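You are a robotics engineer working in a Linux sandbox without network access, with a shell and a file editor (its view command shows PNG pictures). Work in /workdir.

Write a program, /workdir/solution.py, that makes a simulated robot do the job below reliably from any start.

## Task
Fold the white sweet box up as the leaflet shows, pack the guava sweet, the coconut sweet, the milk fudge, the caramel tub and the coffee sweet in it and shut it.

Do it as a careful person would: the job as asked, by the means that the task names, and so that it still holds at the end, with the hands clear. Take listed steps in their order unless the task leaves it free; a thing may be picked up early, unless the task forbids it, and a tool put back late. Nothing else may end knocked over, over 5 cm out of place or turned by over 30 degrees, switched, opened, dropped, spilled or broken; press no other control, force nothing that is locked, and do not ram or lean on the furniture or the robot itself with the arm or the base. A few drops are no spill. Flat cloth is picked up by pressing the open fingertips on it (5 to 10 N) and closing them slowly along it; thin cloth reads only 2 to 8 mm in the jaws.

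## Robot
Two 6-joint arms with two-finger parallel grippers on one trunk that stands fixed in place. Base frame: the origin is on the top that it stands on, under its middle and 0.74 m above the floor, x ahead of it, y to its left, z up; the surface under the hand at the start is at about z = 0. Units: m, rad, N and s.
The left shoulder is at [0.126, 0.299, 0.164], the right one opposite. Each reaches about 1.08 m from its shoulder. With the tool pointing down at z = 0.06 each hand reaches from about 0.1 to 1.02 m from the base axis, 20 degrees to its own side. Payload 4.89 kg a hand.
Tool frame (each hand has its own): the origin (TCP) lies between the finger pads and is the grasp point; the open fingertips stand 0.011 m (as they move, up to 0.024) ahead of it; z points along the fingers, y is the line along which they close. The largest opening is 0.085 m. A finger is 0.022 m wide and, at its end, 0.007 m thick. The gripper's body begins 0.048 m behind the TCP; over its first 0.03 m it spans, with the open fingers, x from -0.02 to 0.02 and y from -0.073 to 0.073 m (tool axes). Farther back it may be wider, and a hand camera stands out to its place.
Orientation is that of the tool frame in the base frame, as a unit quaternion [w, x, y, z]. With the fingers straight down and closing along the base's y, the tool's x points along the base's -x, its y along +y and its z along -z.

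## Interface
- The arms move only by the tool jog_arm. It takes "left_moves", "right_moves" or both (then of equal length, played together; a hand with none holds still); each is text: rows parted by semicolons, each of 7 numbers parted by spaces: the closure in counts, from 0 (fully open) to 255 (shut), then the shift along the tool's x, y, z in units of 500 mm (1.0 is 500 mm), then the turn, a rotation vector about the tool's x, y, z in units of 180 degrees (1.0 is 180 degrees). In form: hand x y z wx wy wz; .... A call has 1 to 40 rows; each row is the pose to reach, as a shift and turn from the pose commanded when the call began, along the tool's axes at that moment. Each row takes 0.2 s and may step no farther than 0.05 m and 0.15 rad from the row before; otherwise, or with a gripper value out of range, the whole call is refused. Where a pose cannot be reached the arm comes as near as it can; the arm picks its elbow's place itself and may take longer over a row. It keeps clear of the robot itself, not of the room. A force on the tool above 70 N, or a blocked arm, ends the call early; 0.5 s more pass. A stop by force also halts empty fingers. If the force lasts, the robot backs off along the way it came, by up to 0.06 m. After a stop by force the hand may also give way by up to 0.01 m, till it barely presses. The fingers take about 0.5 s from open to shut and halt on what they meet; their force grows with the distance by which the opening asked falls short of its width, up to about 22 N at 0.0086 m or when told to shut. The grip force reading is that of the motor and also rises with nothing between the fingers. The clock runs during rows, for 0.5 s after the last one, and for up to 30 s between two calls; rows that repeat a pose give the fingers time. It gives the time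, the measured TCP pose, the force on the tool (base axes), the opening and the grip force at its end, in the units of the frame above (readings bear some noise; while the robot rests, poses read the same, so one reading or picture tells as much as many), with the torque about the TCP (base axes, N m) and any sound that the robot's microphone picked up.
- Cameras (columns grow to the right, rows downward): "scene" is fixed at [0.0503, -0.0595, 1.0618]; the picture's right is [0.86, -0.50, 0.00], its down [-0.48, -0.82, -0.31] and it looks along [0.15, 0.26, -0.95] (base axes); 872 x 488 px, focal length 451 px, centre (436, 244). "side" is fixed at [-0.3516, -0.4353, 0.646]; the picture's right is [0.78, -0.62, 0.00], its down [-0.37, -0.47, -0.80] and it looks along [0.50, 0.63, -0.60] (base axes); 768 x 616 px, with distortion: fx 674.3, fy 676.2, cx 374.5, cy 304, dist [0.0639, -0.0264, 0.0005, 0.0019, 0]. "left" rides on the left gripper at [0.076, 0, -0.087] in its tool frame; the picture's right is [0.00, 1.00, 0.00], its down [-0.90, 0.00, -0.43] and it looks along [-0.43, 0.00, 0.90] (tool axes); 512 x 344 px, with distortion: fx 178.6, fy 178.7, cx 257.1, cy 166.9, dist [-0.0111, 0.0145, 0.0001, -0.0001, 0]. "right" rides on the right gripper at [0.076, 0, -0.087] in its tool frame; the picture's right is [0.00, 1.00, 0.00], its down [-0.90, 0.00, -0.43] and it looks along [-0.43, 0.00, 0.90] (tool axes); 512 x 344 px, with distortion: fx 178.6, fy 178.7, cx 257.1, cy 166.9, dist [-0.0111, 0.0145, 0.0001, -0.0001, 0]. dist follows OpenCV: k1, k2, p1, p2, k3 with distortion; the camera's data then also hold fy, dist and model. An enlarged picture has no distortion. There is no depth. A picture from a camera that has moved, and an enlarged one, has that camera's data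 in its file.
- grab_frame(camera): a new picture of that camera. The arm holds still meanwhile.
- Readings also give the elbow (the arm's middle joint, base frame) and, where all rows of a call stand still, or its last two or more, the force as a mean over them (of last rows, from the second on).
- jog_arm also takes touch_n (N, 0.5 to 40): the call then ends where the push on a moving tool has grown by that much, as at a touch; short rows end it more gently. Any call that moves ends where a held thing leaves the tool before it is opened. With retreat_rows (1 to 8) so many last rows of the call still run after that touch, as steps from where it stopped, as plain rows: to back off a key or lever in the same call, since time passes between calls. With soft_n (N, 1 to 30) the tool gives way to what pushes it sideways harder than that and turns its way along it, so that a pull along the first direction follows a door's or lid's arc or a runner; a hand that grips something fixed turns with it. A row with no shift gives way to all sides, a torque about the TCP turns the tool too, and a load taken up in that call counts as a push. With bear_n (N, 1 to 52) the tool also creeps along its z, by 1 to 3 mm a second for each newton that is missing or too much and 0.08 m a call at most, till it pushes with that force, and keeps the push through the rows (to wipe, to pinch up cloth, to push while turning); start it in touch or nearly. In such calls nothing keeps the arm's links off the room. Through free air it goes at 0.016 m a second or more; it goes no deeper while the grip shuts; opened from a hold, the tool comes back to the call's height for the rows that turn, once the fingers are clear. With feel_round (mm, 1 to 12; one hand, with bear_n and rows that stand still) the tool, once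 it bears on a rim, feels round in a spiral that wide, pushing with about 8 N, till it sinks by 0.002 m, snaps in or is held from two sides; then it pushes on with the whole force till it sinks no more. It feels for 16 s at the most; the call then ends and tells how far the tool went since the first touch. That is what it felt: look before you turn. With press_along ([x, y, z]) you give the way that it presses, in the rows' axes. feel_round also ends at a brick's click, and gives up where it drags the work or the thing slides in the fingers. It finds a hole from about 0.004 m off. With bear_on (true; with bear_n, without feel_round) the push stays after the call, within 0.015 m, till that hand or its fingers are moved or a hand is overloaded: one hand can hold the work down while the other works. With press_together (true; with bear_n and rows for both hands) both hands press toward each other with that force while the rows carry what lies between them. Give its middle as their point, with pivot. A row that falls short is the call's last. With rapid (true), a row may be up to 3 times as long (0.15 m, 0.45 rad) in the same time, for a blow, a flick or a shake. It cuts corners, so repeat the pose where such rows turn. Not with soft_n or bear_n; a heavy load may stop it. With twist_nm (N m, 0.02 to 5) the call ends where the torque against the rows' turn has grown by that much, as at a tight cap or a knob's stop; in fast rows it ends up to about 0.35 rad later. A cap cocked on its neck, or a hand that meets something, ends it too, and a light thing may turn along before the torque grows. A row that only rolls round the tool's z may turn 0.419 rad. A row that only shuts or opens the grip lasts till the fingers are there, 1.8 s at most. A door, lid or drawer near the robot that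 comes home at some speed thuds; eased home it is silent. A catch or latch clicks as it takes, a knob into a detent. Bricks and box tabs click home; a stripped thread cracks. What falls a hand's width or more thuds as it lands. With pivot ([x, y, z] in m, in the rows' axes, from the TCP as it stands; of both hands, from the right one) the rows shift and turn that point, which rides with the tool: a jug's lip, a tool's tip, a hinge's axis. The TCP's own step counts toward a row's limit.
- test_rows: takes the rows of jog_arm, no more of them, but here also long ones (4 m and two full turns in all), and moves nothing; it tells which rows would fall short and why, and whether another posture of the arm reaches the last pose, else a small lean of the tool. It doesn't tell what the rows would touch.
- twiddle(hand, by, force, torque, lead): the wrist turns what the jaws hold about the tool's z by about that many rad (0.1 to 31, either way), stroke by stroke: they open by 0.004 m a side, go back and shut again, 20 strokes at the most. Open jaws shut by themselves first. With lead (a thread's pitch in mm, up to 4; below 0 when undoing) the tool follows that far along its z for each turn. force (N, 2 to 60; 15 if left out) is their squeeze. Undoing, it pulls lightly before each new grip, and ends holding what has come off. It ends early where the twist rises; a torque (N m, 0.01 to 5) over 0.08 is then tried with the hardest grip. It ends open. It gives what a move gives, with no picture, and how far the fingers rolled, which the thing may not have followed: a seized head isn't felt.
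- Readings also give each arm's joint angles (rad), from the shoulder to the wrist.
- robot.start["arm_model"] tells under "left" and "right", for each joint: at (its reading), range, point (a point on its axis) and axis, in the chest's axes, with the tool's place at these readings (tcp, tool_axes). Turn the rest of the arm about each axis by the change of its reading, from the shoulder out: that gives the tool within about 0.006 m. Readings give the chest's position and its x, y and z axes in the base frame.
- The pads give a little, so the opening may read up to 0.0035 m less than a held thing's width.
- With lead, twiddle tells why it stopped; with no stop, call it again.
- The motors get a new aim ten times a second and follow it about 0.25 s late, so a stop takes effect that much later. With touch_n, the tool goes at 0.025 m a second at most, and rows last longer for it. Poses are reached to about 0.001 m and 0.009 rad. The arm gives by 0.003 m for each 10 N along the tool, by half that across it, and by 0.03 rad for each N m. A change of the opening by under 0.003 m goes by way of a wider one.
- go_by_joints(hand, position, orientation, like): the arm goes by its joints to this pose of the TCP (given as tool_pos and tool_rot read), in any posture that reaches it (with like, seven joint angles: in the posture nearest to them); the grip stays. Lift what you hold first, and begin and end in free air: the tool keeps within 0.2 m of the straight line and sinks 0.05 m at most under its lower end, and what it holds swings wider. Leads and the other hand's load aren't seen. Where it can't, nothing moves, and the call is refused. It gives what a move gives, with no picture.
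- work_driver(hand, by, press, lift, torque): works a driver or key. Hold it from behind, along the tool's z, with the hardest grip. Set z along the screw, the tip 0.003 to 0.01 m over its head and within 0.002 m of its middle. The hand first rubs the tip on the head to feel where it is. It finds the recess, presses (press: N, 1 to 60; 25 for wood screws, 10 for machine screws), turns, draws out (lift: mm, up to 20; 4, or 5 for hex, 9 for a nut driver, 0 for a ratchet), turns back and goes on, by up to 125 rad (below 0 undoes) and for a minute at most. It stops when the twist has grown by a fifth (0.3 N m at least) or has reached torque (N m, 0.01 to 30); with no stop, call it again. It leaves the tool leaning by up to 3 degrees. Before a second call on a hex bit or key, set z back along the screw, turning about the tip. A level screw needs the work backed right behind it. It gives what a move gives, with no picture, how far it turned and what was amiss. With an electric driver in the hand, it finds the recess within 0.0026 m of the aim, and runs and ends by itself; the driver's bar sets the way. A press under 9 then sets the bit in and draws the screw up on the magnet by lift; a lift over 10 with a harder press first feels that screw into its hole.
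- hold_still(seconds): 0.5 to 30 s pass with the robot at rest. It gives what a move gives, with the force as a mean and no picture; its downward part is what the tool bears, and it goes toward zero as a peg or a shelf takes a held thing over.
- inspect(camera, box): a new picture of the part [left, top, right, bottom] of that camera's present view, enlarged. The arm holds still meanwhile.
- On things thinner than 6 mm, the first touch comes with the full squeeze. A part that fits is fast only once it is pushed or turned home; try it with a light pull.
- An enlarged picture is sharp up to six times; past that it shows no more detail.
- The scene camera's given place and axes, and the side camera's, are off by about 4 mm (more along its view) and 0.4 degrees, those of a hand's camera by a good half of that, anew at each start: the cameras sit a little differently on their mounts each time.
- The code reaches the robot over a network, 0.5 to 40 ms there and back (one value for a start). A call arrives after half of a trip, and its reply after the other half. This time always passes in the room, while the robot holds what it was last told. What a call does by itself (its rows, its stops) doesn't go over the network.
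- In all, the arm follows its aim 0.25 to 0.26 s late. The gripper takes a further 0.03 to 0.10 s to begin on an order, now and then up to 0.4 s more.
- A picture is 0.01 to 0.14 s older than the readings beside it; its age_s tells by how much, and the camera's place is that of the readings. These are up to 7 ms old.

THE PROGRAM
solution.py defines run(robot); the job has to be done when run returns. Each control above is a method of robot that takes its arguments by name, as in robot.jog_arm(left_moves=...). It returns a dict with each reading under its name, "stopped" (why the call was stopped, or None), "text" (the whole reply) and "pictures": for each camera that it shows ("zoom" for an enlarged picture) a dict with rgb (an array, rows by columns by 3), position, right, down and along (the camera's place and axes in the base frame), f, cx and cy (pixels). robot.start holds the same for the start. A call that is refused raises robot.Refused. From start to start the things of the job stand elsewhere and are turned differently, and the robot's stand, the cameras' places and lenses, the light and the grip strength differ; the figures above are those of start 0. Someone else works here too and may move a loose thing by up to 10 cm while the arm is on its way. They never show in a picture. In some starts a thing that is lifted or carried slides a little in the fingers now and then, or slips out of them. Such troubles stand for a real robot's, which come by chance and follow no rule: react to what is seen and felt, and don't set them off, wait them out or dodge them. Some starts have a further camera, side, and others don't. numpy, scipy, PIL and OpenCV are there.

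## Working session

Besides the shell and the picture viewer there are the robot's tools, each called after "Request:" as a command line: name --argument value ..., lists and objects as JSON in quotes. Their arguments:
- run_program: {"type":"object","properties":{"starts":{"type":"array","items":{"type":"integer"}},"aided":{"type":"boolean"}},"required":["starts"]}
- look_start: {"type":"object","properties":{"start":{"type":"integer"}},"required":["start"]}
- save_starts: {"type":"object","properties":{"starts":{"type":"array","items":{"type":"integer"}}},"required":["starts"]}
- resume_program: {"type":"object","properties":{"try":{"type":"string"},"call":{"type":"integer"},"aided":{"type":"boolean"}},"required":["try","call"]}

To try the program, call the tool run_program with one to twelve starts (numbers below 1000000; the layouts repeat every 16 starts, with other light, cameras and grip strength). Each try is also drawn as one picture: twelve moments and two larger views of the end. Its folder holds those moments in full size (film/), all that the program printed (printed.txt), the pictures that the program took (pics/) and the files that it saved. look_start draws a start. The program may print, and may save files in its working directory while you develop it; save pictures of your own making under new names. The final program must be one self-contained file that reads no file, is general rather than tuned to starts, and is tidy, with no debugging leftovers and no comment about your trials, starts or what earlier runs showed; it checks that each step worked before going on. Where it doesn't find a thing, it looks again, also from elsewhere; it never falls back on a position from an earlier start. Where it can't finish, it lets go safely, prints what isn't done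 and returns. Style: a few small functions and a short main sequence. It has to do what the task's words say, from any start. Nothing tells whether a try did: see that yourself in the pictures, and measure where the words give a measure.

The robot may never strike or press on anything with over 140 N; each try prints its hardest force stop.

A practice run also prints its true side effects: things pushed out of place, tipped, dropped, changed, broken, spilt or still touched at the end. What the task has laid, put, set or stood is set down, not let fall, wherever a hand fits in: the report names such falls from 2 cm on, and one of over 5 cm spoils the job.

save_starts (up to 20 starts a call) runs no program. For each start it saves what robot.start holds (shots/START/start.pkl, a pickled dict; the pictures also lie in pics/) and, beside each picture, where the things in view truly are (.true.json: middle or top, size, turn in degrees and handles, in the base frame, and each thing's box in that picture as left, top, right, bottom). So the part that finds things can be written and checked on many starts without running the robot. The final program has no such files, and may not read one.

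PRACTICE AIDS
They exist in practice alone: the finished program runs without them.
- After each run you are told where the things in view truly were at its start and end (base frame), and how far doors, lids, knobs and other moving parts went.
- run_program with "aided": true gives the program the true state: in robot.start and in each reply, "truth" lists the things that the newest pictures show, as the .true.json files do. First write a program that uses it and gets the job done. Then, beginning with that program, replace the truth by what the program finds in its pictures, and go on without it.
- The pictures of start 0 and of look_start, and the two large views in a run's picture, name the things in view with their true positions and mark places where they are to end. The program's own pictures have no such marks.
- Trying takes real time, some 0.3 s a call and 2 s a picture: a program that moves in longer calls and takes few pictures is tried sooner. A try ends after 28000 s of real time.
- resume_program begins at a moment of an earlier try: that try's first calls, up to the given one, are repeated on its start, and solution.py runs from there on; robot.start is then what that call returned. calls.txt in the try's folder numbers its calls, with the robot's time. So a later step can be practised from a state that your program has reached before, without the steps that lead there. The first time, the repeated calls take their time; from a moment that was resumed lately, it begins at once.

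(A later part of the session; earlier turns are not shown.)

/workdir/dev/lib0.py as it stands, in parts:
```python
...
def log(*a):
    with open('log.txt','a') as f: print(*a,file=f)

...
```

Request:
run_program --starts '[12,13,15]' --aided true

```text
start 12: the program ran to its end; ended at 98 s after 43 calls; force stops 0; side effects: none; picture: runs/018_start12/film.png
truly, at the start (base frame, m): white sweet box middle [0.085, 0.176, 0.002], turned -179.0 degrees; guava sweet middle [0.299, 0.297, 0.018], turned -86.0 degrees; white sweet box inside top [0.085, 0.175, 0.003], turned -179.0 degrees; coconut sweet middle [0.299, 0.207, 0.018], turned -90.0 degrees; milk fudge middle [0.298, 0.117, 0.018], turned -96.0 degrees; caramel tub middle [0.298, 0.027, 0.018], turned -90.0 degrees; coffee sweet middle [0.298, -0.063, 0.018], turned -87.0 degrees; sweet box leaflet middle [0.513, 0.045, 0.133], turned -73.0 degrees; yellow face cloth middle [0.356, 0.613, 0.02], its own corners [[0.258, 0.627, 0.003], [0.335, 0.555, 0.003], [0.529, 0.632, 0.003], [0.325, 0.723, 0.005]], 34% lying open; sweets board middle [0.298, 0.117, 0.005], turned -90.0 degrees; white sweet box left front ear middle [0.2, 0.288, 0.002], turned to -0.0 degrees (shut 90.0, open 0.0); white sweet box left back ear middle [0.203, 0.07, 0.002], turned to 0.0 degrees (shut 90.0, open 0.0); white sweet box left lid wing middle [0.195, -0.037, 0.002], turned to 0.0 degrees (shut 90.0, open 0.0)
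truly, at the end (base frame, m): white sweet box middle [0.043, 0.194, 0.002], turned -178.0 degrees; guava sweet middle [0.299, 0.297, 0.018], turned -86.0 degrees; white sweet box inside top [0.043, 0.192, 0.003], turned -178.0 degrees; coconut sweet middle [0.299, 0.207, 0.018], turned -90.0 degrees; milk fudge middle [0.298, 0.117, 0.018], turned -96.0 degrees; caramel tub middle [0.298, 0.027, 0.018], turned -90.0 degrees; coffee sweet middle [0.298, -0.063, 0.018], turned -87.0 degrees; white sweet box left back ear middle [0.163, 0.09, 0.002], turned to 0.2 degrees (shut 90.0, open 0.0); sweets board middle [0.298, 0.117, 0.005], turned -90.0 degrees; white sweet box left side middle [0.159, 0.198, 0.002], turned to 0.1 degrees (shut 90.0, open 0.0); white sweet box right side middle [-0.073, 0.19, 0.002], turned to 0.8 degrees (shut 90.0, open 0.0); white sweet box right front ear middle [-0.077, 0.3, 0.002], turned to 0.0 degrees (shut 90.0, open 0.0); white sweet box right back ear middle [-0.069, 0.081, 0.002], turned to 0.2 degrees (shut 90.0, open 0.0); white sweet box left lid wing middle [0.156, -0.018, 0.002], turned to 0.1 degrees (shut 90.0, open 0.0); white sweet box back wall middle [0.047, 0.085, 0.002], turned to 0.0 degrees (shut 90.0, open 0.0); white sweet box left front ear middle [0.155, 0.308, 0.002], turned to -0.0 degrees (shut 90.0, open 0.0)
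truly, parts that move: white sweet box left front ear turns from 90 (shut) to 0 (open) degrees: -0 at the start, -0 to -0 on the way, -0 at the end; white sweet box left back ear turns from 90 (shut) to 0 (open) degrees: 0 at the start, 0 to 0.2 on the way, 0.2 at the end; white sweet box left lid wing turns from 90 (shut) to 0 (open) degrees: 0 at the start, 0 to 0.1 on the way, 0.1 at the end; white sweet box right side turns from 90 (shut) to 0 (open) degrees: 0 at the start, 0 to 0.8 on the way, 0.8 at the end; white sweet box right front ear turns from 90 (shut) to 0 (open) degrees: -0 at the start, -0 to -0 on the way, 0 at the end; white sweet box right back ear turns from 90 (shut) to 0 (open) degrees: 0 at the start, 0 to 0.2 on the way, 0.2 at the end; white sweet box front wall turns from 90 (shut) to 0 (open) degrees: -0 at the start, -0 to -0 on the way, 0 at the end; white sweet box wall top turns from 90 (shut) to 0 (open) degrees: -0 at the start, -0 to -0 on the way, -0 at the end

start 13: the program ran to its end; ended at 104 s after 46 calls; force stops 0; side effects: none; picture: runs/018_start13/film.png
truly, at the start (base frame, m): white sweet box middle [0.032, 0.201, 0.002], turned 156.0 degrees; guava sweet middle [0.243, 0.108, 0.018], turned 90.0 degrees; white sweet box inside top [0.031, 0.199, 0.003], turned 156.0 degrees; coconut sweet middle [0.249, 0.198, 0.018], turned 86.0 degrees; milk fudge middle [0.255, 0.288, 0.018], turned 80.0 degrees; caramel tub middle [0.261, 0.378, 0.018], turned 86.0 degrees; coffee sweet middle [0.267, 0.468, 0.018], turned 89.0 degrees; sweet box leaflet middle [0.444, 0.213, 0.133], turned -87.0 degrees; yellow face cloth middle [0.306, 0.663, 0.02], its own corners [[0.208, 0.677, 0.003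], [0.285, 0.605, 0.003], [0.479, 0.682, 0.003], [0.275, 0.773, 0.005]], 34% lying open; sweets board middle [0.255, 0.288, 0.005], turned 86.0 degrees; white sweet box left side middle [0.138, 0.153, 0.002], turned to 0.0 degrees (shut 90.0, open 0.0); white sweet box left front ear middle [0.183, 0.253, 0.002], turned to -0.0 degrees (shut 90.0, open 0.0); white sweet box left back ear middle [0.093, 0.054, 0.002], turned to 0.0 degrees (shut 90.0, open 0.0)
truly, at the end (base frame, m): white sweet box middle [0.033, 0.16, 0.002], turned 154.0 degrees; guava sweet middle [0.243, 0.108, 0.018], turned 90.0 degrees; white sweet box inside top [0.032, 0.159, 0.003], turned 154.0 degrees; coconut sweet middle [0.249, 0.198, 0.018], turned 86.0 degrees; milk fudge middle [0.255, 0.288, 0.018], turned 80.0 degrees; caramel tub middle [0.261, 0.378, 0.018], turned 86.0 degrees; coffee sweet middle [0.267, 0.468, 0.018], turned 89.0 degrees; white sweet box left side middle [0.137, 0.109, 0.002], turned to 0.1 degrees (shut 90.0, open 0.0); white sweet box left front ear middle [0.185, 0.208, 0.002], turned to -0.0 degrees (shut 90.0, open 0.0); white sweet box right back ear middle [-0.119, 0.115, 0.002], turned to 0.2 degrees (shut 90.0, open 0.0); white sweet box right side middle [-0.071, 0.212, 0.002], turned to 0.3 degrees (shut 90.0, open 0.0); sweets board middle [0.255, 0.288, 0.005], turned 86.0 degrees; white sweet box left back ear middle [0.089, 0.012, 0.002], turned to 0.1 degrees (shut 90.0, open 0.0); white sweet box right lid wing middle [-0.158, 0.014, 0.002], turned to 0.0 degrees (shut 90.0, open 0.0); sweet box leaflet middle [0.444, 0.213, 0.133], turned -87.0 degrees; white sweet box front wall middle [0.081, 0.258, 0.002], turned to 0.2 degrees (shut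 90.0, open 0.0)
truly, parts that move: white sweet box left side turns from 90 (shut) to 0 (open) degrees: 0 at the start, 0 to 0.1 on the way, 0.1 at the end; white sweet box left front ear turns from 90 (shut) to 0 (open) degrees: -0 at the start, -0 to -0 on the way, -0 at the end; white sweet box left back ear turns from 90 (shut) to 0 (open) degrees: 0 at the start, 0 to 0.1 on the way, 0.1 at the end; white sweet box right back ear turns from 90 (shut) to 0 (open) degrees: 0 at the start, 0 to 0.2 on the way, 0.2 at the end; white sweet box right side turns from 90 (shut) to 0 (open) degrees: 0 at the start, 0 to 0.3 on the way, 0.3 at the end; white sweet box right lid wing turns from 90 (shut) to 0 (open) degrees: 0 at the start, 0 to 0 on the way, 0 at the end; white sweet box back wall turns from 90 (shut) to 0 (open) degrees: -0 at the start, -0 to -0 on the way, 0 at the end; white sweet box right front ear turns from 90 (shut) to 0 (open) degrees: -0 at the start, -0 to -0 on the way, -0 at the end

start 15: the program ran to its end; ended at 102 s after 46 calls; force stops 0; side effects: none; picture: runs/018_start15/film.png
truly, at the start (base frame, m): white sweet box middle [0.07, 0.223, 0.002], turned -160.0 degrees; guava sweet middle [0.321, 0.348, 0.018], turned -86.0 degrees; white sweet box inside top [0.071, 0.222, 0.003], turned -160.0 degrees; coconut sweet middle [0.321, 0.258, 0.018], turned -90.0 degrees; milk fudge middle [0.322, 0.168, 0.018], turned -96.0 degrees; caramel tub middle [0.322, 0.078, 0.018], turned -90.0 degrees; coffee sweet middle [0.322, -0.012, 0.018], turned -87.0 degrees; sweet box leaflet middle [0.517, 0.21, 0.133], turned -85.0 degrees; yellow face cloth middle [0.356, 0.663, 0.02], its own corners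 [[0.258, 0.677, 0.003], [0.335, 0.606, 0.003], [0.529, 0.682, 0.003], [0.325, 0.773, 0.005]], 34% lying open; sweets board middle [0.322, 0.168, 0.005], turned -90.0 degrees; white sweet box left lid wing middle [0.244, 0.057, 0.002], turned to 0.0 degrees (shut 90.0, open 0.0); white sweet box left back ear middle [0.217, 0.162, 0.002], turned to 0.0 degrees (shut 90.0, open 0.0); white sweet box left front ear middle [0.142, 0.367, 0.002], turned to -0.0 degrees (shut 90.0, open 0.0); white sweet box left side middle [0.18, 0.263, 0.002], turned to 0.0 degrees (shut 90.0, open 0.0); white sweet box lid flap middle [0.177, -0.069, 0.002], turned to 0.0 degrees (shut 90.0, open 0.0); white sweet box lid middle [0.143, 0.024, 0.002], turned to 0.0 degrees (shut 90.0, open 0.0)
truly, at the end (base frame, m): white sweet box middle [0.04, 0.219, 0.002], turned -160.0 degrees; guava sweet middle [0.321, 0.348, 0.018], turned -86.0 degrees; white sweet box inside top [0.041, 0.217, 0.003], turned -160.0 degrees; coconut sweet middle [0.321, 0.258, 0.018], turned -90.0 degrees; milk fudge middle [0.322, 0.168, 0.018], turned -96.0 degrees; caramel tub middle [0.322, 0.078, 0.018], turned -90.0 degrees; coffee sweet middle [0.322, -0.012, 0.018], turned -87.0 degrees; white sweet box left back ear middle [0.186, 0.158, 0.002], turned to 0.1 degrees (shut 90.0, open 0.0); white sweet box left lid wing middle [0.214, 0.053, 0.002], turned to 0.0 degrees (shut 90.0, open 0.0); white sweet box right front ear middle [-0.107, 0.281, 0.002], turned to -0.0 degrees (shut 90.0, open 0.0); sweets board middle [0.322, 0.168, 0.005], turned -90.0 degrees; white sweet box right side middle [-0.069, 0.178, 0.002], turned to 0.5 degrees (shut 90.0, open 0.0); white sweet box back wall middle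 [0.078, 0.117, 0.002], turned to 0.0 degrees (shut 90.0, open 0.0); white sweet box left side middle [0.149, 0.259, 0.002], turned to 0.1 degrees (shut 90.0, open 0.0); white sweet box lid middle [0.114, 0.02, 0.002], turned to -0.0 degrees (shut 90.0, open 0.0); white sweet box right back ear middle [-0.031, 0.077, 0.002], turned to 0.1 degrees (shut 90.0, open 0.0)
truly, parts that move: white sweet box left lid wing turns from 90 (shut) to 0 (open) degrees: 0 at the start, 0 to 0 on the way, 0 at the end; white sweet box left back ear turns from 90 (shut) to 0 (open) degrees: 0 at the start, 0 to 0.1 on the way, 0.1 at the end; white sweet box left front ear turns from 90 (shut) to 0 (open) degrees: -0 at the start, -0 to -0 on the way, -0 at the end; white sweet box left side turns from 90 (shut) to 0 (open) degrees: 0 at the start, 0 to 0.1 on the way, 0.1 at the end; white sweet box lid flap turns from 90 (shut) to 0 (open) degrees: 0 at the start, 0 to 0 on the way, 0 at the end; white sweet box lid turns from 90 (shut) to 0 (open) degrees: 0 at the start, 0 to 0 on the way, -0 at the end; white sweet box right front ear turns from 90 (shut) to 0 (open) degrees: -0 at the start, -0 to -0 on the way, -0 at the end; white sweet box right side turns from 90 (shut) to 0 (open) degrees: 0 at the start, 0 to 0.8 on the way, 0.5 at the end
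```

```bash
cd /workdir; cat > last.sh <<'E'
#!/bin/bash
# last.sh [n runs] [width] [grep]
cd /workdir; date; for d in $(ls -d runs/*/ | tail -${1:-1}); do echo $d; grep -E "${3:-.}" $d/log.txt | sed -E 's/ +/ /g; s/\[ /[/g' | cut -c1-${2:-200}; done
E
./last.sh 3 190
```

```text
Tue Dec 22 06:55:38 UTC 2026
runs/018_start12/
[12.9] hold r: p=[0.1266 0.1472 0.029 ] F=[0.2 -2.9 11.8] w=0.0 gf=29.7 || BOX [86, 177, 2] -179 t0
[14.8] drag r: p=[0.0592 0.1672 0.029 ] F=[3.3 -2. 9.6] w=0.0 gf=29.3 || BOX [38, 193, 2] -178 t0
[18.1] hold r: p=[0.0788 0.1655 0.0289] F=[-1.8 -4.2 14.8] w=0.0 gf=28.6 || BOX [37, 193, 2] -178 t0
[20.7] down l: p=[-0.1157 0.2063 0.0259] F=[0. -0.4 0.3] w=0.0 gf=32.0 || BOX [38, 193, 2] -178 t0
[22.9] edge l: p=[-0.1062 0.2074 0.0256] F=[-0.3 -0.1 0.3] w=0.0 gf=31.7 STOP row 9 (left hand): the force on the tool changed by as much || BOX [40, 194, 2] -178 t0
edge at -1.6
[25.3] lifted l: p=[-0.0892 0.2076 0.0565] F=[-0.4 -1.2 -0.1] w=0.0 gf=31.1 || BOX [43, 193, 2] -178 t0; rs=1
[27.4] over l: p=[-0.0308 0.2119 0.0475] F=[0. -0.7 0. ] w=0.0 gf=31.1 || BOX [43, 193, 2] -178 t0; rs=1
[29.2] set l: p=[-0.0885 0.2081 0.0994] F=[0.1 0. 0.4] w=0.0 gf=31.3 || BOX [43, 193, 2] -178 t0; rs=1
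 SHORT right 0.0049 
[35.2] pinch l: p=[-0.0521 0.1653 0.0479] F=[-0.5 0.6 0. ] w=0.0 gf=31.5 || BOX [43, 193, 2] -178 t0; rs=1
[36.1] carried l: p=[-0.0614 0.1639 0.0484] F=[-0.1 -0.2 -0.6] w=0.0 gf=31.3 || BOX [43, 193, 2] -178 t0; rs=1
[37.9] left it l: p=[-0.0635 0.1654 0.1009] F=[0.5 -1.1 1.1] w=0.0359 gf=0.0 || BOX [43, 193, 2] -178 t0; rs=1
[42.0] hold l: p=[-0.0159 0.1977 0.0285] F=[0. 1.6 15.3] w=0.0 gf=28.8 || BOX [43, 193, 2] -178 t0; rs=1
 SHORT right 0.0054 
[44.4] down r: p=[0.1837 0.1414 0.0282] F=[0.8 0.2 0.6] w=0.0 gf=31.4 || BOX [43, 193, 2] -178 t0; rs=1
[46.8] edge r: p=[0.1697 0.1414 0.0286] F=[-0.6 0.2 0.5] w=0.0 gf=31.8 || BOX [43, 193, 2] -178 t0; rs=1
edge at -4.2
 SHORT right 0.0054 
[49.1] lifted r: p=[0.1504 0.1431 0.0594] F=[0. -0.4 -0.6] w=0.0 gf=31.8 || BOX [43, 193, 2] -178 t0; rs=1
 SHORT right 0.0061 
[51.3] over r: p=[0.0937 0.1444 0.0506] F=[0.2 0.5 0.6] w=0.0 gf=31.7 || BOX [43, 193, 2] -178 t0; rs=1
 SHORT right 0.0058 
[53.0] set r: p=[0.15 0.1417 0.1044] F=[-0.4 -0.3 -0.5] w=0.0 gf=31.6 || BOX [43, 193, 2] -178 t0; rs=1
 SHORT right 0.0055 
 SHORT right 0.0059 
[57.1] swept r: p=[0.1105 0.1306 0.0537] F=[-0.2 -0.3 -0.2] w=0.0446 gf=0.1 || BOX [43, 193, 2] -178 t0; rs=1
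 SHORT right 0.0049 
[58.9] pinched r: p=[0.1184 0.1307 0.0554] F=[-0.4 0. -0.2] w=0.0076 gf=0.1 || BOX [43, 193, 2] -178 t0; rs=1
 SHORT right 0.0052 
[60.6] ear r: p=[0.1135 0.1042 0.089 ] F=[-0.3 0.2 -0.1] w=0.0364 gf=0.1 || BOX [43, 193, 2] -178 t0; rs=1
 SHORT right 0.0053 
 SHORT right 0.007 
[65.3] swept r: p=[0.1095 0.2335 0.0579] F=[0.6 0.7 -0.1] w=0.0449 gf=0.0 || BOX [43, 193, 2] -178 t0; rs=1
 SHORT right 0.0065 
[67.1] pinched r: p=[0.1177 0.2321 0.0597] F=[-0.2 0.1 -0.5] w=0.0084 gf=0.0 || BOX [43, 193, 2] -178 t0; rs=1
 SHORT right 0.0065 
[68.8] ear r: p=[0.1133 0.2577 0.0934] F=[0.2 -0.1 -0.2] w=0.0356 gf=0.0 || BOX [43, 193, 2] -178 t0; rs=1
 SHORT right 0.0072 
 SHORT right 0.0066 
[77.5] hold r: p=[0.0668 0.1572 0.0301] F=[0.2 0. 0.8] w=0.0003 gf=31.7 || BOX [43, 194, 2] -178 t0; rs=1
[82.0] swept l: p=[-0.058 0.1333 0.0495] F=[0.6 0.3 0.9] w=0.0448 gf=0.0 || BOX [43, 194, 2] -178 t0; rs=1
[83.7] pinched l: p=[-0.0655 0.1346 0.0516] F=[0. 0.7 0.3] w=0.0073 gf=0.0 || BOX [43, 194, 2] -178 t0; rs=1
[85.5] ear l: p=[-0.0601 0.1101 0.0863] F=[0.1 0.9 -0.3] w=0.0364 gf=0.0 || BOX [43, 194, 2] -178 t0; rs=1
[90.2] swept l: p=[-0.0574 0.2331 0.0504] F=[0.7 0.3 -0.3] w=0.0452 gf=0.0 || BOX [43, 194, 2] -178 t0; rs=1
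[91.9] pinched l: p=[-0.0656 0.233 0.0533] F=[0. -0.6 0.4] w=0.0081 gf=0.0 || BOX [43, 194, 2] -178 t0; rs=1
[93.7] ear l: p=[-0.0617 0.2596 0.0863] F=[0.5 0.6 -0.1] w=0.0361 gf=0.1 || BOX [43, 194, 2] -178 t0; rs=1
 SHORT right 0.005 
runs/018_start13/
[14.2] hold r: p=[0.0595 0.1628 0.0289] F=[-1.3 -2.7 10.6] w=0.0 gf=32.9 || BOX [32, 201, 2] 156 t0
[15.9] drag r: p=[0.0574 0.1147 0.0291] F=[1.9 1.6 5.4] w=0.0 gf=33.3 || BOX [31, 169, 2] 154 t0
[19.2] hold r: p=[0.057 0.1298 0.029 ] F=[-3.6 -1.8 8.4] w=0.0 gf=33.2 || BOX [31, 169, 2] 154 t0
[20.1] drag r: p=[0.0568 0.1193 0.0288] F=[0.4 3.5 7.9] w=0.0 gf=32.8 || BOX [31, 162, 2] 154 t0
[23.4] hold r: p=[0.057 0.1234 0.0287] F=[-1.9 -3.4 14.1] w=0.0 gf=32.7 || BOX [31, 162, 2] 154 t0
[26.3] down l: p=[-0.095 0.2473 0.0256] F=[0.3 0.1 1.7] w=0.0002 gf=34.7 || BOX [31, 162, 2] 154 t0
[28.3] edge l: p=[-0.0895 0.2446 0.0259] F=[-0.7 -0.6 0.5] w=0.0002 gf=34.7 STOP row 7 (left hand): the force on the tool changed by as much || BOX [32, 161, 2] 154 t0
edge at 0.7
[30.6] lifted l: p=[-0.0761 0.238 0.0552] F=[0.6 -0.6 0. ] w=0.0002 gf=35.1 || BOX [33, 161, 2] 154 t0
[32.7] over l: p=[-0.0207 0.2124 0.0473] F=[0.2 -0.1 0.4] w=0.0002 gf=34.4 || BOX [33, 161, 2] 154 t0
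[34.4] set l: p=[-0.0729 0.2363 0.0996] F=[-0.3 -1.2 -0.8] w=0.0002 gf=34.4 || BOX [33, 161, 2] 154 t0
 SHORT right 0.0042 
[40.6] pinch l: p=[-0.0621 0.1823 0.0474] F=[0.4 0.6 -0.7] w=0.0002 gf=33.4 || BOX [33, 161, 2] 154 t0
[42.3] carried l: p=[-0.062 0.1641 0.0473] F=[-0.4 -0.2 -0.1] w=0.0002 gf=33.1 || BOX [33, 161, 2] 154 t0
[44.2] left it l: p=[-0.0623 0.1645 0.0992] F=[0.2 -0.7 0. ] w=0.036 gf=0.1 || BOX [33, 161, 2] 154 t0
[48.4] hold l: p=[-0.0142 0.1993 0.0285] F=[1.1 4.9 17.4] w=0.0001 gf=33.1 || BOX [33, 161, 2] 154 t0
 SHORT right 0.0058 
[50.7] down r: p=[0.1824 0.1434 0.029 ] F=[-0.5 -0.2 0.3] w=0.0 gf=32.2 || BOX [33, 161, 2] 154 t0
[53.0] edge r: p=[0.168 0.1433 0.0286] F=[-0.1 0. 0.3] w=0.0 gf=31.9 || BOX [33, 161, 2] 154 t0
edge at -5.8
 SHORT right 0.0049 
[55.4] lifted r: p=[0.1462 0.1431 0.0589] F=[0.3 0.3 0. ] w=0.0 gf=32.5 || BOX [33, 161, 2] 154 t0
 SHORT right 0.006 
[57.5] over r: p=[0.0905 0.1427 0.0516] F=[-0.3 0.4 0. ] w=0.0 gf=32.2 || BOX [33, 161, 2] 154 t0
 SHORT right 0.0043 
[59.2] set r: p=[0.1473 0.1432 0.103 ] F=[-0.3 0.5 -1. ] w=0.0 gf=32.0 || BOX [33, 161, 2] 154 t0
 SHORT right 0.0057 
 SHORT right 0.0054 
[63.3] swept r: p=[0.1073 0.1317 0.0537] F=[-0.6 0.1 1.2] w=0.0449 gf=0.0 || BOX [33, 160, 2] 154 t0
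 SHORT right 0.0045 
[65.0] pinched r: p=[0.1153 0.132 0.0553] F=[-0.2 -0.5 0.1] w=0.0086 gf=0.1 || BOX [33, 160, 2] 154 t0
 SHORT right 0.0055 
[66.7] ear r: p=[0.1112 0.106 0.09 ] F=[-0.3 0.1 0. ] w=0.0364 gf=0.2 || BOX [33, 160, 2] 154 t0
 SHORT right 0.0071 
 SHORT right 0.0067 
[71.4] swept r: p=[0.1069 0.235 0.0577] F=[0.3 -0.6 -0.2] w=0.045 gf=0.1 || BOX [33, 160, 2] 154 t0
 SHORT right 0.0062 
[73.1] pinched r: p=[0.1148 0.2337 0.0595] F=[0.4 0. -0.6] w=0.0073 gf=0.0 || BOX [33, 160, 2] 154 t0
 SHORT right 0.0054 
[74.8] ear r: p=[0.1093 0.2594 0.0925] F=[0. -0.4 0.1] w=0.0363 gf=0.0 || BOX [33, 160, 2] 154 t0
 SHORT right 0.007 
 SHORT right 0.0064 
[83.4] hold r: p=[0.0635 0.1584 0.0301] F=[0.9 -1. 0.1] w=0.0003 gf=30.7 || BOX [33, 160, 2] 154 t0
[87.8] swept l: p=[-0.0579 0.1344 0.0494] F=[0.1 -0.2 0.3] w=0.0449 gf=0.0 || BOX [33, 160, 2] 154 t0
[89.6] pinched l: p=[-0.0663 0.1357 0.0523] F=[-0.5 0.1 -0.4] w=0.0071 gf=0.1 || BOX [33, 160, 2] 154 t0
[91.3] ear l: p=[-0.0623 0.1103 0.0856] F=[0.8 -0.1 0. ] w=0.0362 gf=0.0 || BOX [33, 160, 2] 154 t0
[95.9] swept l: p=[-0.057 0.2338 0.0501] F=[0.2 0. -0.1] w=0.0447 gf=0.0 || BOX [33, 160, 2] 154 t0
[97.7] pinched l: p=[-0.066 0.2337 0.0528] F=[-0.1 -0.4 -0.3] w=0.0085 gf=0.1 || BOX [33, 160, 2] 154 t0
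[99.4] ear l: p=[-0.062 0.2596 0.0866] F=[0.9 0.2 -0.3] w=0.0363 gf=0.0 || BOX [33, 160, 2] 154 t0
 SHORT right 0.0058 
runs/018_start15/
[12.6] hold r: p=[0.1164 0.2059 0.0289] F=[-2. -0.6 8.5] w=0.0 gf=31.5 head pan, tilt: [0.332, 1.183] || BOX [70, 223, 2] -160 t0
[14.4] drag r: p=[0.0678 0.1946 0.0289] F=[4.5 -0.4 10.1] w=0.0 gf=30.6 head pan, tilt: [0.332, 1.183] || BOX [38, 218, 2] -159 t0
[17.6] hold r: p=[0.0845 0.2007 0.0291] F=[-1.3 -2.3 10.6] w=0.0 gf=31.0 head pan, tilt: [0.332, 1.183] || BOX [38, 218, 2] -159 t0
[18.6] drag r: p=[0.0772 0.1994 0.0289] F=[4.3 0. 8.4] w=0.0 gf=31.0 head pan, tilt: [0.332, 1.183] || BOX [33, 217, 2] -159 t0
[21.8] hold r: p=[0.0792 0.1999 0.0289] F=[-1.9 -4.5 15. ] w=0.0 gf=30.5 head pan, tilt: [0.332, 1.183] || BOX [33, 217, 2] -159 t0
[24.6] down l: p=[-0.1155 0.1835 0.0252] F=[0.2 0.4 -0.5] w=0.0001 gf=32.7 head pan, tilt: [0.332, 1.183] || BOX [33, 217, 2] -159 t0
[26.9] edge l: p=[-0.1079 0.1866 0.026 ] F=[0.1 -0.9 0.4] w=0.0001 gf=33.2 STOP head pan, tilt: [0.332, 1.183] | row 9 (left hand): the forc || BOX [36, 218, 2] -159 t0; rs=1
edge at -1.3
[29.2] lifted l: p=[-0.0915 0.1923 0.0553] F=[-0.1 0.3 -0.1] w=0.0001 gf=33.2 head pan, tilt: [0.332, 1.183] || BOX [40, 219, 2] -160 t0
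[31.3] over l: p=[-0.0368 0.2125 0.0468] F=[0.4 0.3 -0.2] w=0.0001 gf=33.3 head pan, tilt: [0.332, 1.183] || BOX [40, 219, 2] -160 t0
[33.0] set l: p=[-0.091 0.1925 0.1002] F=[-0.6 0.6 0.5] w=0.0001 gf=33.2 head pan, tilt: [0.332, 1.183] || BOX [40, 219, 2] -160 t0
 SHORT right 0.0045 head pan, tilt: [0.332, 1.183]
[39.2] pinch l: p=[-0.0433 0.1624 0.0478] F=[0.2 0.8 0.7] w=0.0001 gf=32.5 head pan, tilt: [0.332, 1.183] || BOX [40, 219, 2] -160 t0
[40.7] carried l: p=[-0.0624 0.1639 0.0475] F=[0. 0.6 0. ] w=0.0001 gf=33.2 head pan, tilt: [0.332, 1.183] || BOX [40, 219, 2] -160 t0
[42.4] left it l: p=[-0.0645 0.1632 0.0981] F=[1.1 0.1 0.5] w=0.0363 gf=0.1 head pan, tilt: [0.332, 1.183] || BOX [40, 219, 2] -160 t0
[46.6] hold l: p=[-0.016 0.198 0.0284] F=[-2.2 3.2 14.7] w=0.0 gf=30.9 head pan, tilt: [0.332, 1.183] || BOX [40, 219, 2] -160 t0
 SHORT right 0.0045 head pan, tilt: [0.332, 1.183]
[48.9] down r: p=[0.182 0.1421 0.028 ] F=[-0.1 0.7 0.1] w=0.0 gf=32.8 head pan, tilt: [0.332, 1.183] || BOX [40, 219, 2] -160 t0
[51.2] edge r: p=[0.1685 0.1425 0.0286] F=[0.7 0. -0.2] w=0.0 gf=32.8 head pan, tilt: [0.332, 1.183] || BOX [40, 219, 2] -160 t0
edge at -5.5
 SHORT right 0.0052 head pan, tilt: [0.332, 1.183]
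[53.6] lifted r: p=[0.1478 0.1427 0.0592] F=[0.4 0.4 -1. ] w=0.0 gf=32.2 head pan, tilt: [0.332, 1.183] || BOX [40, 219, 2] -160 t0
 SHORT right 0.0052 head pan, tilt: [0.332, 1.183]
[55.7] over r: p=[0.0916 0.1424 0.0505] F=[0.4 -0.1 0.7] w=0.0 gf=32.7 head pan, tilt: [0.332, 1.183] || BOX [40, 219, 2] -160 t0
[57.4] set r: p=[0.1477 0.1426 0.1025] F=[-0.1 0.4 0.6] w=0.0 gf=32.9 head pan, tilt: [0.332, 1.183] || BOX [40, 219, 2] -160 t0
 SHORT right 0.0046 head pan, tilt: [0.332, 1.183]
 SHORT right 0.0047 head pan, tilt: [0.332, 1.183]
[61.5] swept r: p=[0.1076 0.1313 0.0531] F=[-0.1 -0.5 -0.5] w=0.0447 gf=0.1 head pan, tilt: [0.332, 1.183] || BOX [40, 219, 2] -160 t0
 SHORT right 0.0049 head pan, tilt: [0.332, 1.183]
[63.2] pinched r: p=[0.1153 0.1306 0.0558] F=[0.3 0.6 -0.2] w=0.0075 gf=0.0 head pan, tilt: [0.332, 1.183] || BOX [40, 219, 2] -160 t0
 SHORT right 0.0049 head pan, tilt: [0.332, 1.183]
[65.0] ear r: p=[0.1106 0.1062 0.0895] F=[-1.3 0.7 0.8] w=0.0363 gf=0.0 head pan, tilt: [0.332, 1.183] || BOX [40, 219, 2] -160 t0
 SHORT right 0.0058 head pan, tilt: [0.332, 1.183]
 SHORT right 0.0047 head pan, tilt: [0.332, 1.183]
[69.6] swept r: p=[0.1075 0.233 0.0556] F=[-0.7 0.1 0. ] w=0.0452 gf=0.1 head pan, tilt: [0.332, 1.183] || BOX [40, 218, 2] -160 t0
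 SHORT right 0.0048 head pan, tilt: [0.332, 1.183]
[71.4] pinched r: p=[0.1151 0.2326 0.0582] F=[-0.7 -0.2 -0.4] w=0.0068 gf=0.1 head pan, tilt: [0.332, 1.183] || BOX [40, 218, 2] -160 t0
 SHORT right 0.0042 head pan, tilt: [0.332, 1.183]
[73.1] ear r: p=[0.1106 0.2586 0.0913] F=[-0.5 0.3 0.1] w=0.0359 gf=0.1 head pan, tilt: [0.332, 1.183] || BOX [40, 218, 2] -160 t0
 SHORT right 0.006 head pan, tilt: [0.332, 1.183]
[81.7] hold r: p=[0.0657 0.1588 0.0293] F=[-0.4 0.2 3. ] w=0.0002 gf=31.1 head pan, tilt: [0.332, 1.183] || BOX [40, 219, 2] -160 t0
[86.2] swept l: p=[-0.0581 0.1334 0.05 ] F=[-0.6 -1.4 -0.3] w=0.0448 gf=0.0 head pan, tilt: [0.332, 1.183] || BOX [40, 219, 2] -160 t0
[87.9] pinched l: p=[-0.0661 0.1344 0.0526] F=[0.3 0.2 0.8] w=0.0083 gf=0.0 head pan, tilt: [0.332, 1.183] || BOX [40, 219, 2] -160 t0
[89.6] ear l: p=[-0.0619 0.1097 0.0859] F=[0.1 -0.2 -0.4] w=0.0363 gf=0.1 head pan, tilt: [0.332, 1.183] || BOX [40, 219, 2] -160 t0
[94.3] swept l: p=[-0.0574 0.2331 0.0509] F=[0. -0.1 0. ] w=0.0457 gf=0.1 head pan, tilt: [0.332, 1.183] || BOX [40, 219, 2] -160 t0
[96.0] pinched l: p=[-0.0677 0.2322 0.0525] F=[0.1 -0.5 -0.1] w=0.0082 gf=0.0 head pan, tilt: [0.332, 1.183] || BOX [40, 219, 2] -160 t0
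[97.8] ear l: p=[-0.0626 0.2577 0.0875] F=[0.5 -0.7 0.2] w=0.0363 gf=0.1 head pan, tilt: [0.332, 1.183] || BOX [40, 219, 2] -160 t0
 SHORT right 0.0062 head pan, tilt: [0.332, 1.183]
```

```bash
cd /workdir; ls; cat dev/lib0.py; cat dev/p1.py; cat dev/e14.py; cat last.sh
```

```text
dev
last.sh
pics
runs
shots
solution.py
start0
import numpy as np, cv2, time
from PIL import Image
from scipy.spatial.transform import Rotation as Rot
np.set_printoptions(precision=4, suppress=True, linewidth=200)

def qmat(q): return Rot.from_quat([q[1], q[2], q[3], q[0]]).as_matrix()
def mquat(R):
    x, y, z, w = Rot.from_matrix(R).as_quat(); return [float(w), float(x), float(y), float(z)]
def rx(d): return Rot.from_euler('x', d, degrees=True).as_matrix()
def ry(d): return Rot.from_euler('y', d, degrees=True).as_matrix()
def rz(d): return Rot.from_euler('z', d, degrees=True).as_matrix()
DOWN = np.diag([-1., 1., -1.])
def unit(v): v = np.asarray(v, float); return v / np.linalg.norm(v)

class Bot:
    def __init__(s, robot):
        s.r = robot; s.last = robot.start; s.cmd = {}; s.grip = {}
        for h in ('left', 'right'):
            s.sync(h); s.grip[h] = int(np.clip(round((0.085 - s.last[h + '_grip_width']) / 0.085 * 255), 0, 255))
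    def pose(s, h): return np.array(s.last[h + '_tool_pos']), qmat(s.last[h + '_tool_rot'])
    def sync(s, h): s.cmd[h] = s.pose(h)
    def force(s, h): return np.array(s.last[h + '_contact_force'])
    def rows(s, h, path):
        p0, R0 = s.cmd[h]; out = []
        for p, R, g in path:
            d = R0.T @ (p - p0) / 0.5; w = Rot.from_matrix(R0.T @ R).as_rotvec() / np.pi
            out.append(f"{int(g)} " + " ".join(f"{v:.6f}" for v in np.r_[d, w]))
        return ";".join(out)
    def path(s, h, way, step=0.04, turn=0.13):
        p0, R0 = s.cmd[h]; g = s.grip[h]; out = []
        for w in way:
            p = p0 if w[0] is None else np.asarray(w[0], float); R = R0 if len(w) < 2 or w[1] is None else w[1]
            if len(w) > 2 and w[2] is not None: g = w[2]
            rv = Rot.from_matrix(R0.T @ R).as_rotvec()
            n = max(1, int(np.ceil(max(np.linalg.norm(p - p0) / step, np.linalg.norm(rv) / turn) - 1e-6)))
            for i in range(1, n + 1): out.append((p0 + (p - p0) * i / n, R0 @ Rot.from_rotvec(rv * i / n).as_matrix(), g))
            p0, R0 = p, R
        return out
    def play(s, paths, **kw):
        n = max(len(p) for p in paths.values())
        paths = {h: p + [p[-1]] * (n - len(p)) for h, p in paths.items()}
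        for i in range(0, n, 40):
            s.last = s.r.jog_arm(**{h + '_moves': s.rows(h, p[i:i + 40]) for h, p in paths.items()}, **kw)
            keep(s.last)
            for h, p in paths.items():
                e = p[i:i + 40][-1]; s.cmd[h] = e[:2]; s.grip[h] = e[2]
                err = np.linalg.norm(s.pose(h)[0] - e[0])
                if s.last['stopped'] or err > 0.012 or 'bear_n' in kw or 'soft_n' in kw: s.sync(h)
                if err > 0.004 and np.linalg.norm(s.force(h)) < 3 and not s.last['stopped'] and not kw: log('  SHORT', h, round(err, 4), s.extra())
            if s.last['stopped']: break
        return s.last
    def go(s, h, *way, step=0.04, turn=0.13, **kw):
        return s.play({h: s.path(h, way, step, turn)}, **kw)
    def extra(s):
        keys = ('time', 'left_', 'right_', 'chest', 'left joints', 'right joints')
        return ' | '.join(l for l in s.last['text'].split('\n') if not l.startswith(keys) and 'stops so far' not in l)
    def say(s, tag, h):
        L = s.last
        log(f"[{L['time']:.1f}] {tag} {h[0]}: p={np.array(L[h+'_tool_pos'])} F={s.force(h)} w={L[h+'_grip_width']} gf={L[h+'_gripper_force']} {'STOP ' if L['stopped'] else ''}{s.extra().replace('stopped in ','')[:60]} || {truth_line(L)}")
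    def test(s, h, *way):
        return s.r.test_rows(**{h + '_moves': s.rows(h, [(np.asarray(w[0], float), w[1], s.grip[h]) for w in way])})

def project(cam, P):
    P = np.asarray(P, float) - cam['position']
    z = P @ cam['along']; x = P @ cam['right'] / z; y = P @ cam['down'] / z
    if 'dist' in cam:
        k1, k2, p1, p2, k3 = cam['dist']; r2 = x * x + y * y; k = 1 + k1 * r2 + k2 * r2 ** 2 + k3 * r2 ** 3
        x, y = x * k + 2 * p1 * x * y + p2 * (r2 + 2 * x * x), y * k + p1 * (r2 + 2 * y * y) + 2 * p2 * x * y
    return np.stack([cam['cx'] + cam['f'] * x, cam['cy'] + cam.get('fy', cam['f']) * y], -1)

def zoom_on(robot, name, cam, P):
    uv = project(cam, P); lo = uv.min(0); hi = uv.max(0); H, W = cam['rgb'].shape[:2]
    return robot.inspect(camera=name, box=[int(max(lo[0], 0)), int(max(lo[1], 0)), int(min(hi[0] + 1, W)), int(min(hi[1] + 1, H))])

def truth_line(r):
    out = []
    for t in r.get('truth') or []:
        n = t['name']
        if n == 'white sweet box': out.append(f"BOX {[round(v*1000) for v in t['centre']]} {t['yaw']:.0f} t{t['tilt']}")
        elif 'now' in t and abs(t['now'])>0.7: out.append(f"{''.join(w[0] for w in n[16:].split())}={t['now']:.0f}")
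    return '; '.join(out)
def thing(r, n): return next((t for t in r.get('truth') or [] if t['name'] == n), None)

def tip(w): return 0.0105 + np.sqrt(0.0575 ** 2 - (w / 2 - 0.0057) ** 2) - 0.044
def counts(w): return int(np.clip(round(255 * (1 - w / 0.085)), 0, 255))
Z = np.array([0, 0, 1.])
def box_of(r):
    t = thing(r, 'white sweet box'); c = np.array(t['centre']); c[2] = 0; return c, rz(t['yaw'])
def crease_tool(u, phi, sgn):
    """tool axes: closing along u rolled up by phi degrees; tool y = sgn*u"""
    a = np.radians(phi); e = u * np.cos(a) + Z * np.sin(a); z = -Z * np.cos(a) + u * np.sin(a)
    y = sgn * e; return np.column_stack([np.cross(y, z), y, z]), e, z

def log(*a):
    with open('log.txt','a') as f: print(*a,file=f)

def blade(u, lean=0, side=0, mode='x'):
    v = np.cross(Z, u); x = {'x': -u, 'X': u, 'y': v, 'Y': -v}[mode]; R = np.column_stack([x, np.cross(-Z, x), -Z])
    return Rot.from_rotvec(u * np.radians(side)).as_matrix() @ Rot.from_rotvec(-v * np.radians(lean)).as_matrix() @ R
def both(b, L, R, step=0.04, turn=0.13, **kw):
    return b.play({'left': b.path('left', L, step, turn), 'right': b.path('right', R, step, turn)}, **kw)
def say2(b, tag):
    L = b.last; f = lambda h: f"{np.round(np.array(L[h+'_tool_pos'])*1000,1)} F{np.round(b.force(h),1)}"
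    log(f"[{L['time']:.1f}] {tag} L{f('left')} R{f('right')} {'STOP ' if L['stopped'] else ''}{b.extra()[:70]} | {truth_line(L)}")

def keep(r):
    import json
    with open('states.txt', 'a') as f: print(json.dumps({k: v for k, v in r.items() if k not in ('pictures', 'text')}, default=lambda a: np.asarray(a).tolist()), file=f)

OTHER={'left':'right','right':'left'}
YAW={'left':-90,'right':90}
SIDE={'left':-1,'right':1}
class Frame:
    """origin in m, yaw in degrees; points are given in mm"""
    def __init__(s,x,y,yaw): s.c=np.array([x,y,0.]); s.yaw=yaw; s.B=rz(yaw)
    def P(s,*p): return s.c+s.B@np.array(p,float)*0.001
    def inv(s,P): return s.B.T@(np.asarray(P)-s.c)*1000
    def sub(s,x,y,yaw): return Frame(*s.P(x,y,0)[:2],s.yaw+yaw)
    def tool(s,x,y,z,yaw=0,lx=0,ly=0,w=0,g=None):
        R=s.B@Rot.from_rotvec(np.radians([-ly,lx,0])).as_matrix()@rz(yaw)@DOWN
        drop=0.011*abs(R[2,0])+0.0042*abs(R[2,1])
        return s.P(x,y,z)+Z*drop-R[:,2]*tip(w/1000),R,counts(w/1000) if g is None else g
WORLD=Frame(0,0,0)
def see(b):
    t=thing(b.last,'white sweet box'); return Frame(*t['centre'][:2],(t['yaw']-180+180)%360-180)
def tipof(b,h):
    p,R=b.pose(h); return p+R[:,2]*tip(b.last[h+'_grip_width'])
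def wait_pose(h,box): return WORLD.tool(-190,200,120,-90,-10) if h=='left' else WORLD.tool(215,130,130,90,5)
HOLD={'left':(-35,12,-25,-25,0),'right':(30,-25,160,24,-10)}
def hold(b,h,box,spec=None,depth=2.5):
    x,y,yaw,lx,ly=spec or HOLD[h]; F=Frame(*box.P(x,y,0)[:2],0); T=lambda z:F.tool(0,0,z,yaw,lx,ly)
    b.go(h,T(85),T(10),T(7),T(5),T(3),T(1),T(-depth),(None,)); b.say('hold',h)
def rise(b,h,z=0.085):
    b.go(h,(b.cmd[h][0]+Z*z,))
def aside(b,h,box,z=0.085):
    b.go(h,(b.cmd[h][0]+Z*z,),wait_pose(h,box))
def lift_edge(b,h,F,L,yaw,side,top=40):
    """F: origin on the hinge, x outward. returns the frame corrected by touch and a pose maker"""
    T=lambda r,z,lean=-3,w=0:F.tool(r+4.6+w/2,0,z,yaw,lean,side,w)
    b.go(h,T(L+7,70),T(L+7,8),T(L+7,5),T(L+7,3),T(L+7,1),T(L+7,-0.3),(None,)); b.say('down',h)
    b.go(h,T(L-6,-0.3),step=0.0015,touch_n=7); b.say('edge',h)
    r=F.inv(tipof(b,h))[0]-4.6; log('edge at',round(r-L,1))
    F=F.sub(r-L,0,0)
    return F,[T(L*np.cos(t)-2.5-3*t,L*np.sin(t)*0.97-0.3) for t in np.radians([0,2,5,9,14,20,27,34,top])]
def fold_wall(b,h,box,y,side,lean,angle=150):
    sx=SIDE[h]; F=box.sub(sx*91.5,y,0 if sx>0 else 180)
    F2,way=lift_edge(b,h,F,49,90,side*sx); shift=F2.c-F.c; way=[(p+shift,R,g) for p,R,g in way]
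    b.go(h,*way); b.say('lifted',h)
    a=np.radians(angle); T=lambda r,z,lean:F2.tool(r+4.6,0,z,90,lean,side*sx)
    end=T(38*np.cos(a)+1.5*np.sin(a),1.5+38*np.sin(a)-1.5*np.cos(a),lean)
    b.go(h,T(-15,30,lean),end,(None,),(None,),step=0.012); b.say('over',h)
    b.go(h,T(-12,32,lean),T(25,36,lean),T(25,75,lean),step=0.02); b.say('set',h)
    return Frame(*(box.c+shift)[:2],box.yaw)
def fold_ear(b,h,box,sy,ly,lx,gap=8):
    sx=SIDE[h]
    T=lambda u,v,w,z=27,k=0:box.tool(sx*(91.5-u+w/2),sy*(81+v),z,YAW[h],sx*lx*k,ly,w)
    b.go(h,T(-32,32,10,70,1),T(-32,32,10,k=1))
    b.go(h,T(0,32,25,k=1),T(22,28,45,k=1),T(32,10,45,k=.5),T(32,-25,45),(None,),step=0.012); b.say('swept',h)
    b.go(h,T(gap-3+15,-25,gap+15),T(gap-3+5,-25,gap+5),T(gap-3,-25,gap),(None,),(None,),(None,)); b.say('pinched',h)
    b.go(h,T(22,-25,32),T(24,0,36),T(24,0,36,62),step=0.015); b.say('ear',h)
def carry(b,h,box,y,ly,targets):
    sx=SIDE[h]; T=lambda F,z,w,g=None:F.tool(sx*91.5,y,z,YAW[h],0,ly,w,g)
    b.go(h,T(box,75,36),T(box,22,36),T(box,22,20),T(box,22,8),T(box,22,3,255),(None,),(None,)); b.say('pinch',h)
    way=[]
    for t in targets:
        n=1+int(abs(t.yaw-box.yaw)/6)
        way+=[T(Frame(*(box.c+(t.c-box.c)*k/n)[:2],box.yaw+(t.yaw-box.yaw)*k/n),22,3,255) for k in range(1,n+1)]; box=t
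    b.go(h,*way,(None,),step=0.015); b.say('carried',h)
    b.go(h,T(box,22,12),T(box,22,36),(None,),T(box,75,36)); b.say('left it',h)
    return box
def drag(b):
    for i in range(5):
        box=see(b); goal=np.array([min(box.c[0],0.03),0.19+0.0012*box.yaw,0]); d=goal-box.c
        if np.linalg.norm(d)<0.008: return box
        hold(b,'right',box,depth=1)
        b.go('right',(b.cmd['right'][0]+d/0.8,),(None,),step=0.012); b.say('drag','right')
        rise(b,'right',0.02)
def stage1(b):
    b.go('left',WORLD.tool(330,270,250,0),WORLD.tool(100,150,220,-30),WORLD.tool(-100,170,170,-60),wait_pose('left',0))
    b.go('right',wait_pose('right',0))
    box=drag(b)
    hold(b,'right',box); box=fold_wall(b,'left',box,27,-13,8); aside(b,'right',box)
    box=carry(b,'left',box,-18,-13,[Frame(0.03,0.187,0)])
    hold(b,'left',box); box=fold_wall(b,'right',box,-45,0,3)
    return box
def stage2(b,box):
    fold_ear(b,'right',box,-1,0,6); fold_ear(b,'right',box,1,-25,15)
    b.go('right',wait_pose('right',0)); aside(b,'left',box)
    hold(b,'right',box)
    fold_ear(b,'left',box,-1,9,15); fold_ear(b,'left',box,1,-25,15)
    b.go('left',wait_pose('left',0)); aside(b,'right',box)
def run(robot):
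    b=Bot(robot); box=stage1(b); stage2(b,box); robot.grab_frame(camera='scene')
#!/bin/bash
# last.sh [n runs] [width] [grep]
cd /workdir; date; for d in $(ls -d runs/*/ | tail -${1:-1}); do echo $d; grep -E "${3:-.}" $d/log.txt | sed -E 's/ +/ /g; s/\[ /[/g' | cut -c1-${2:-200}; done
```

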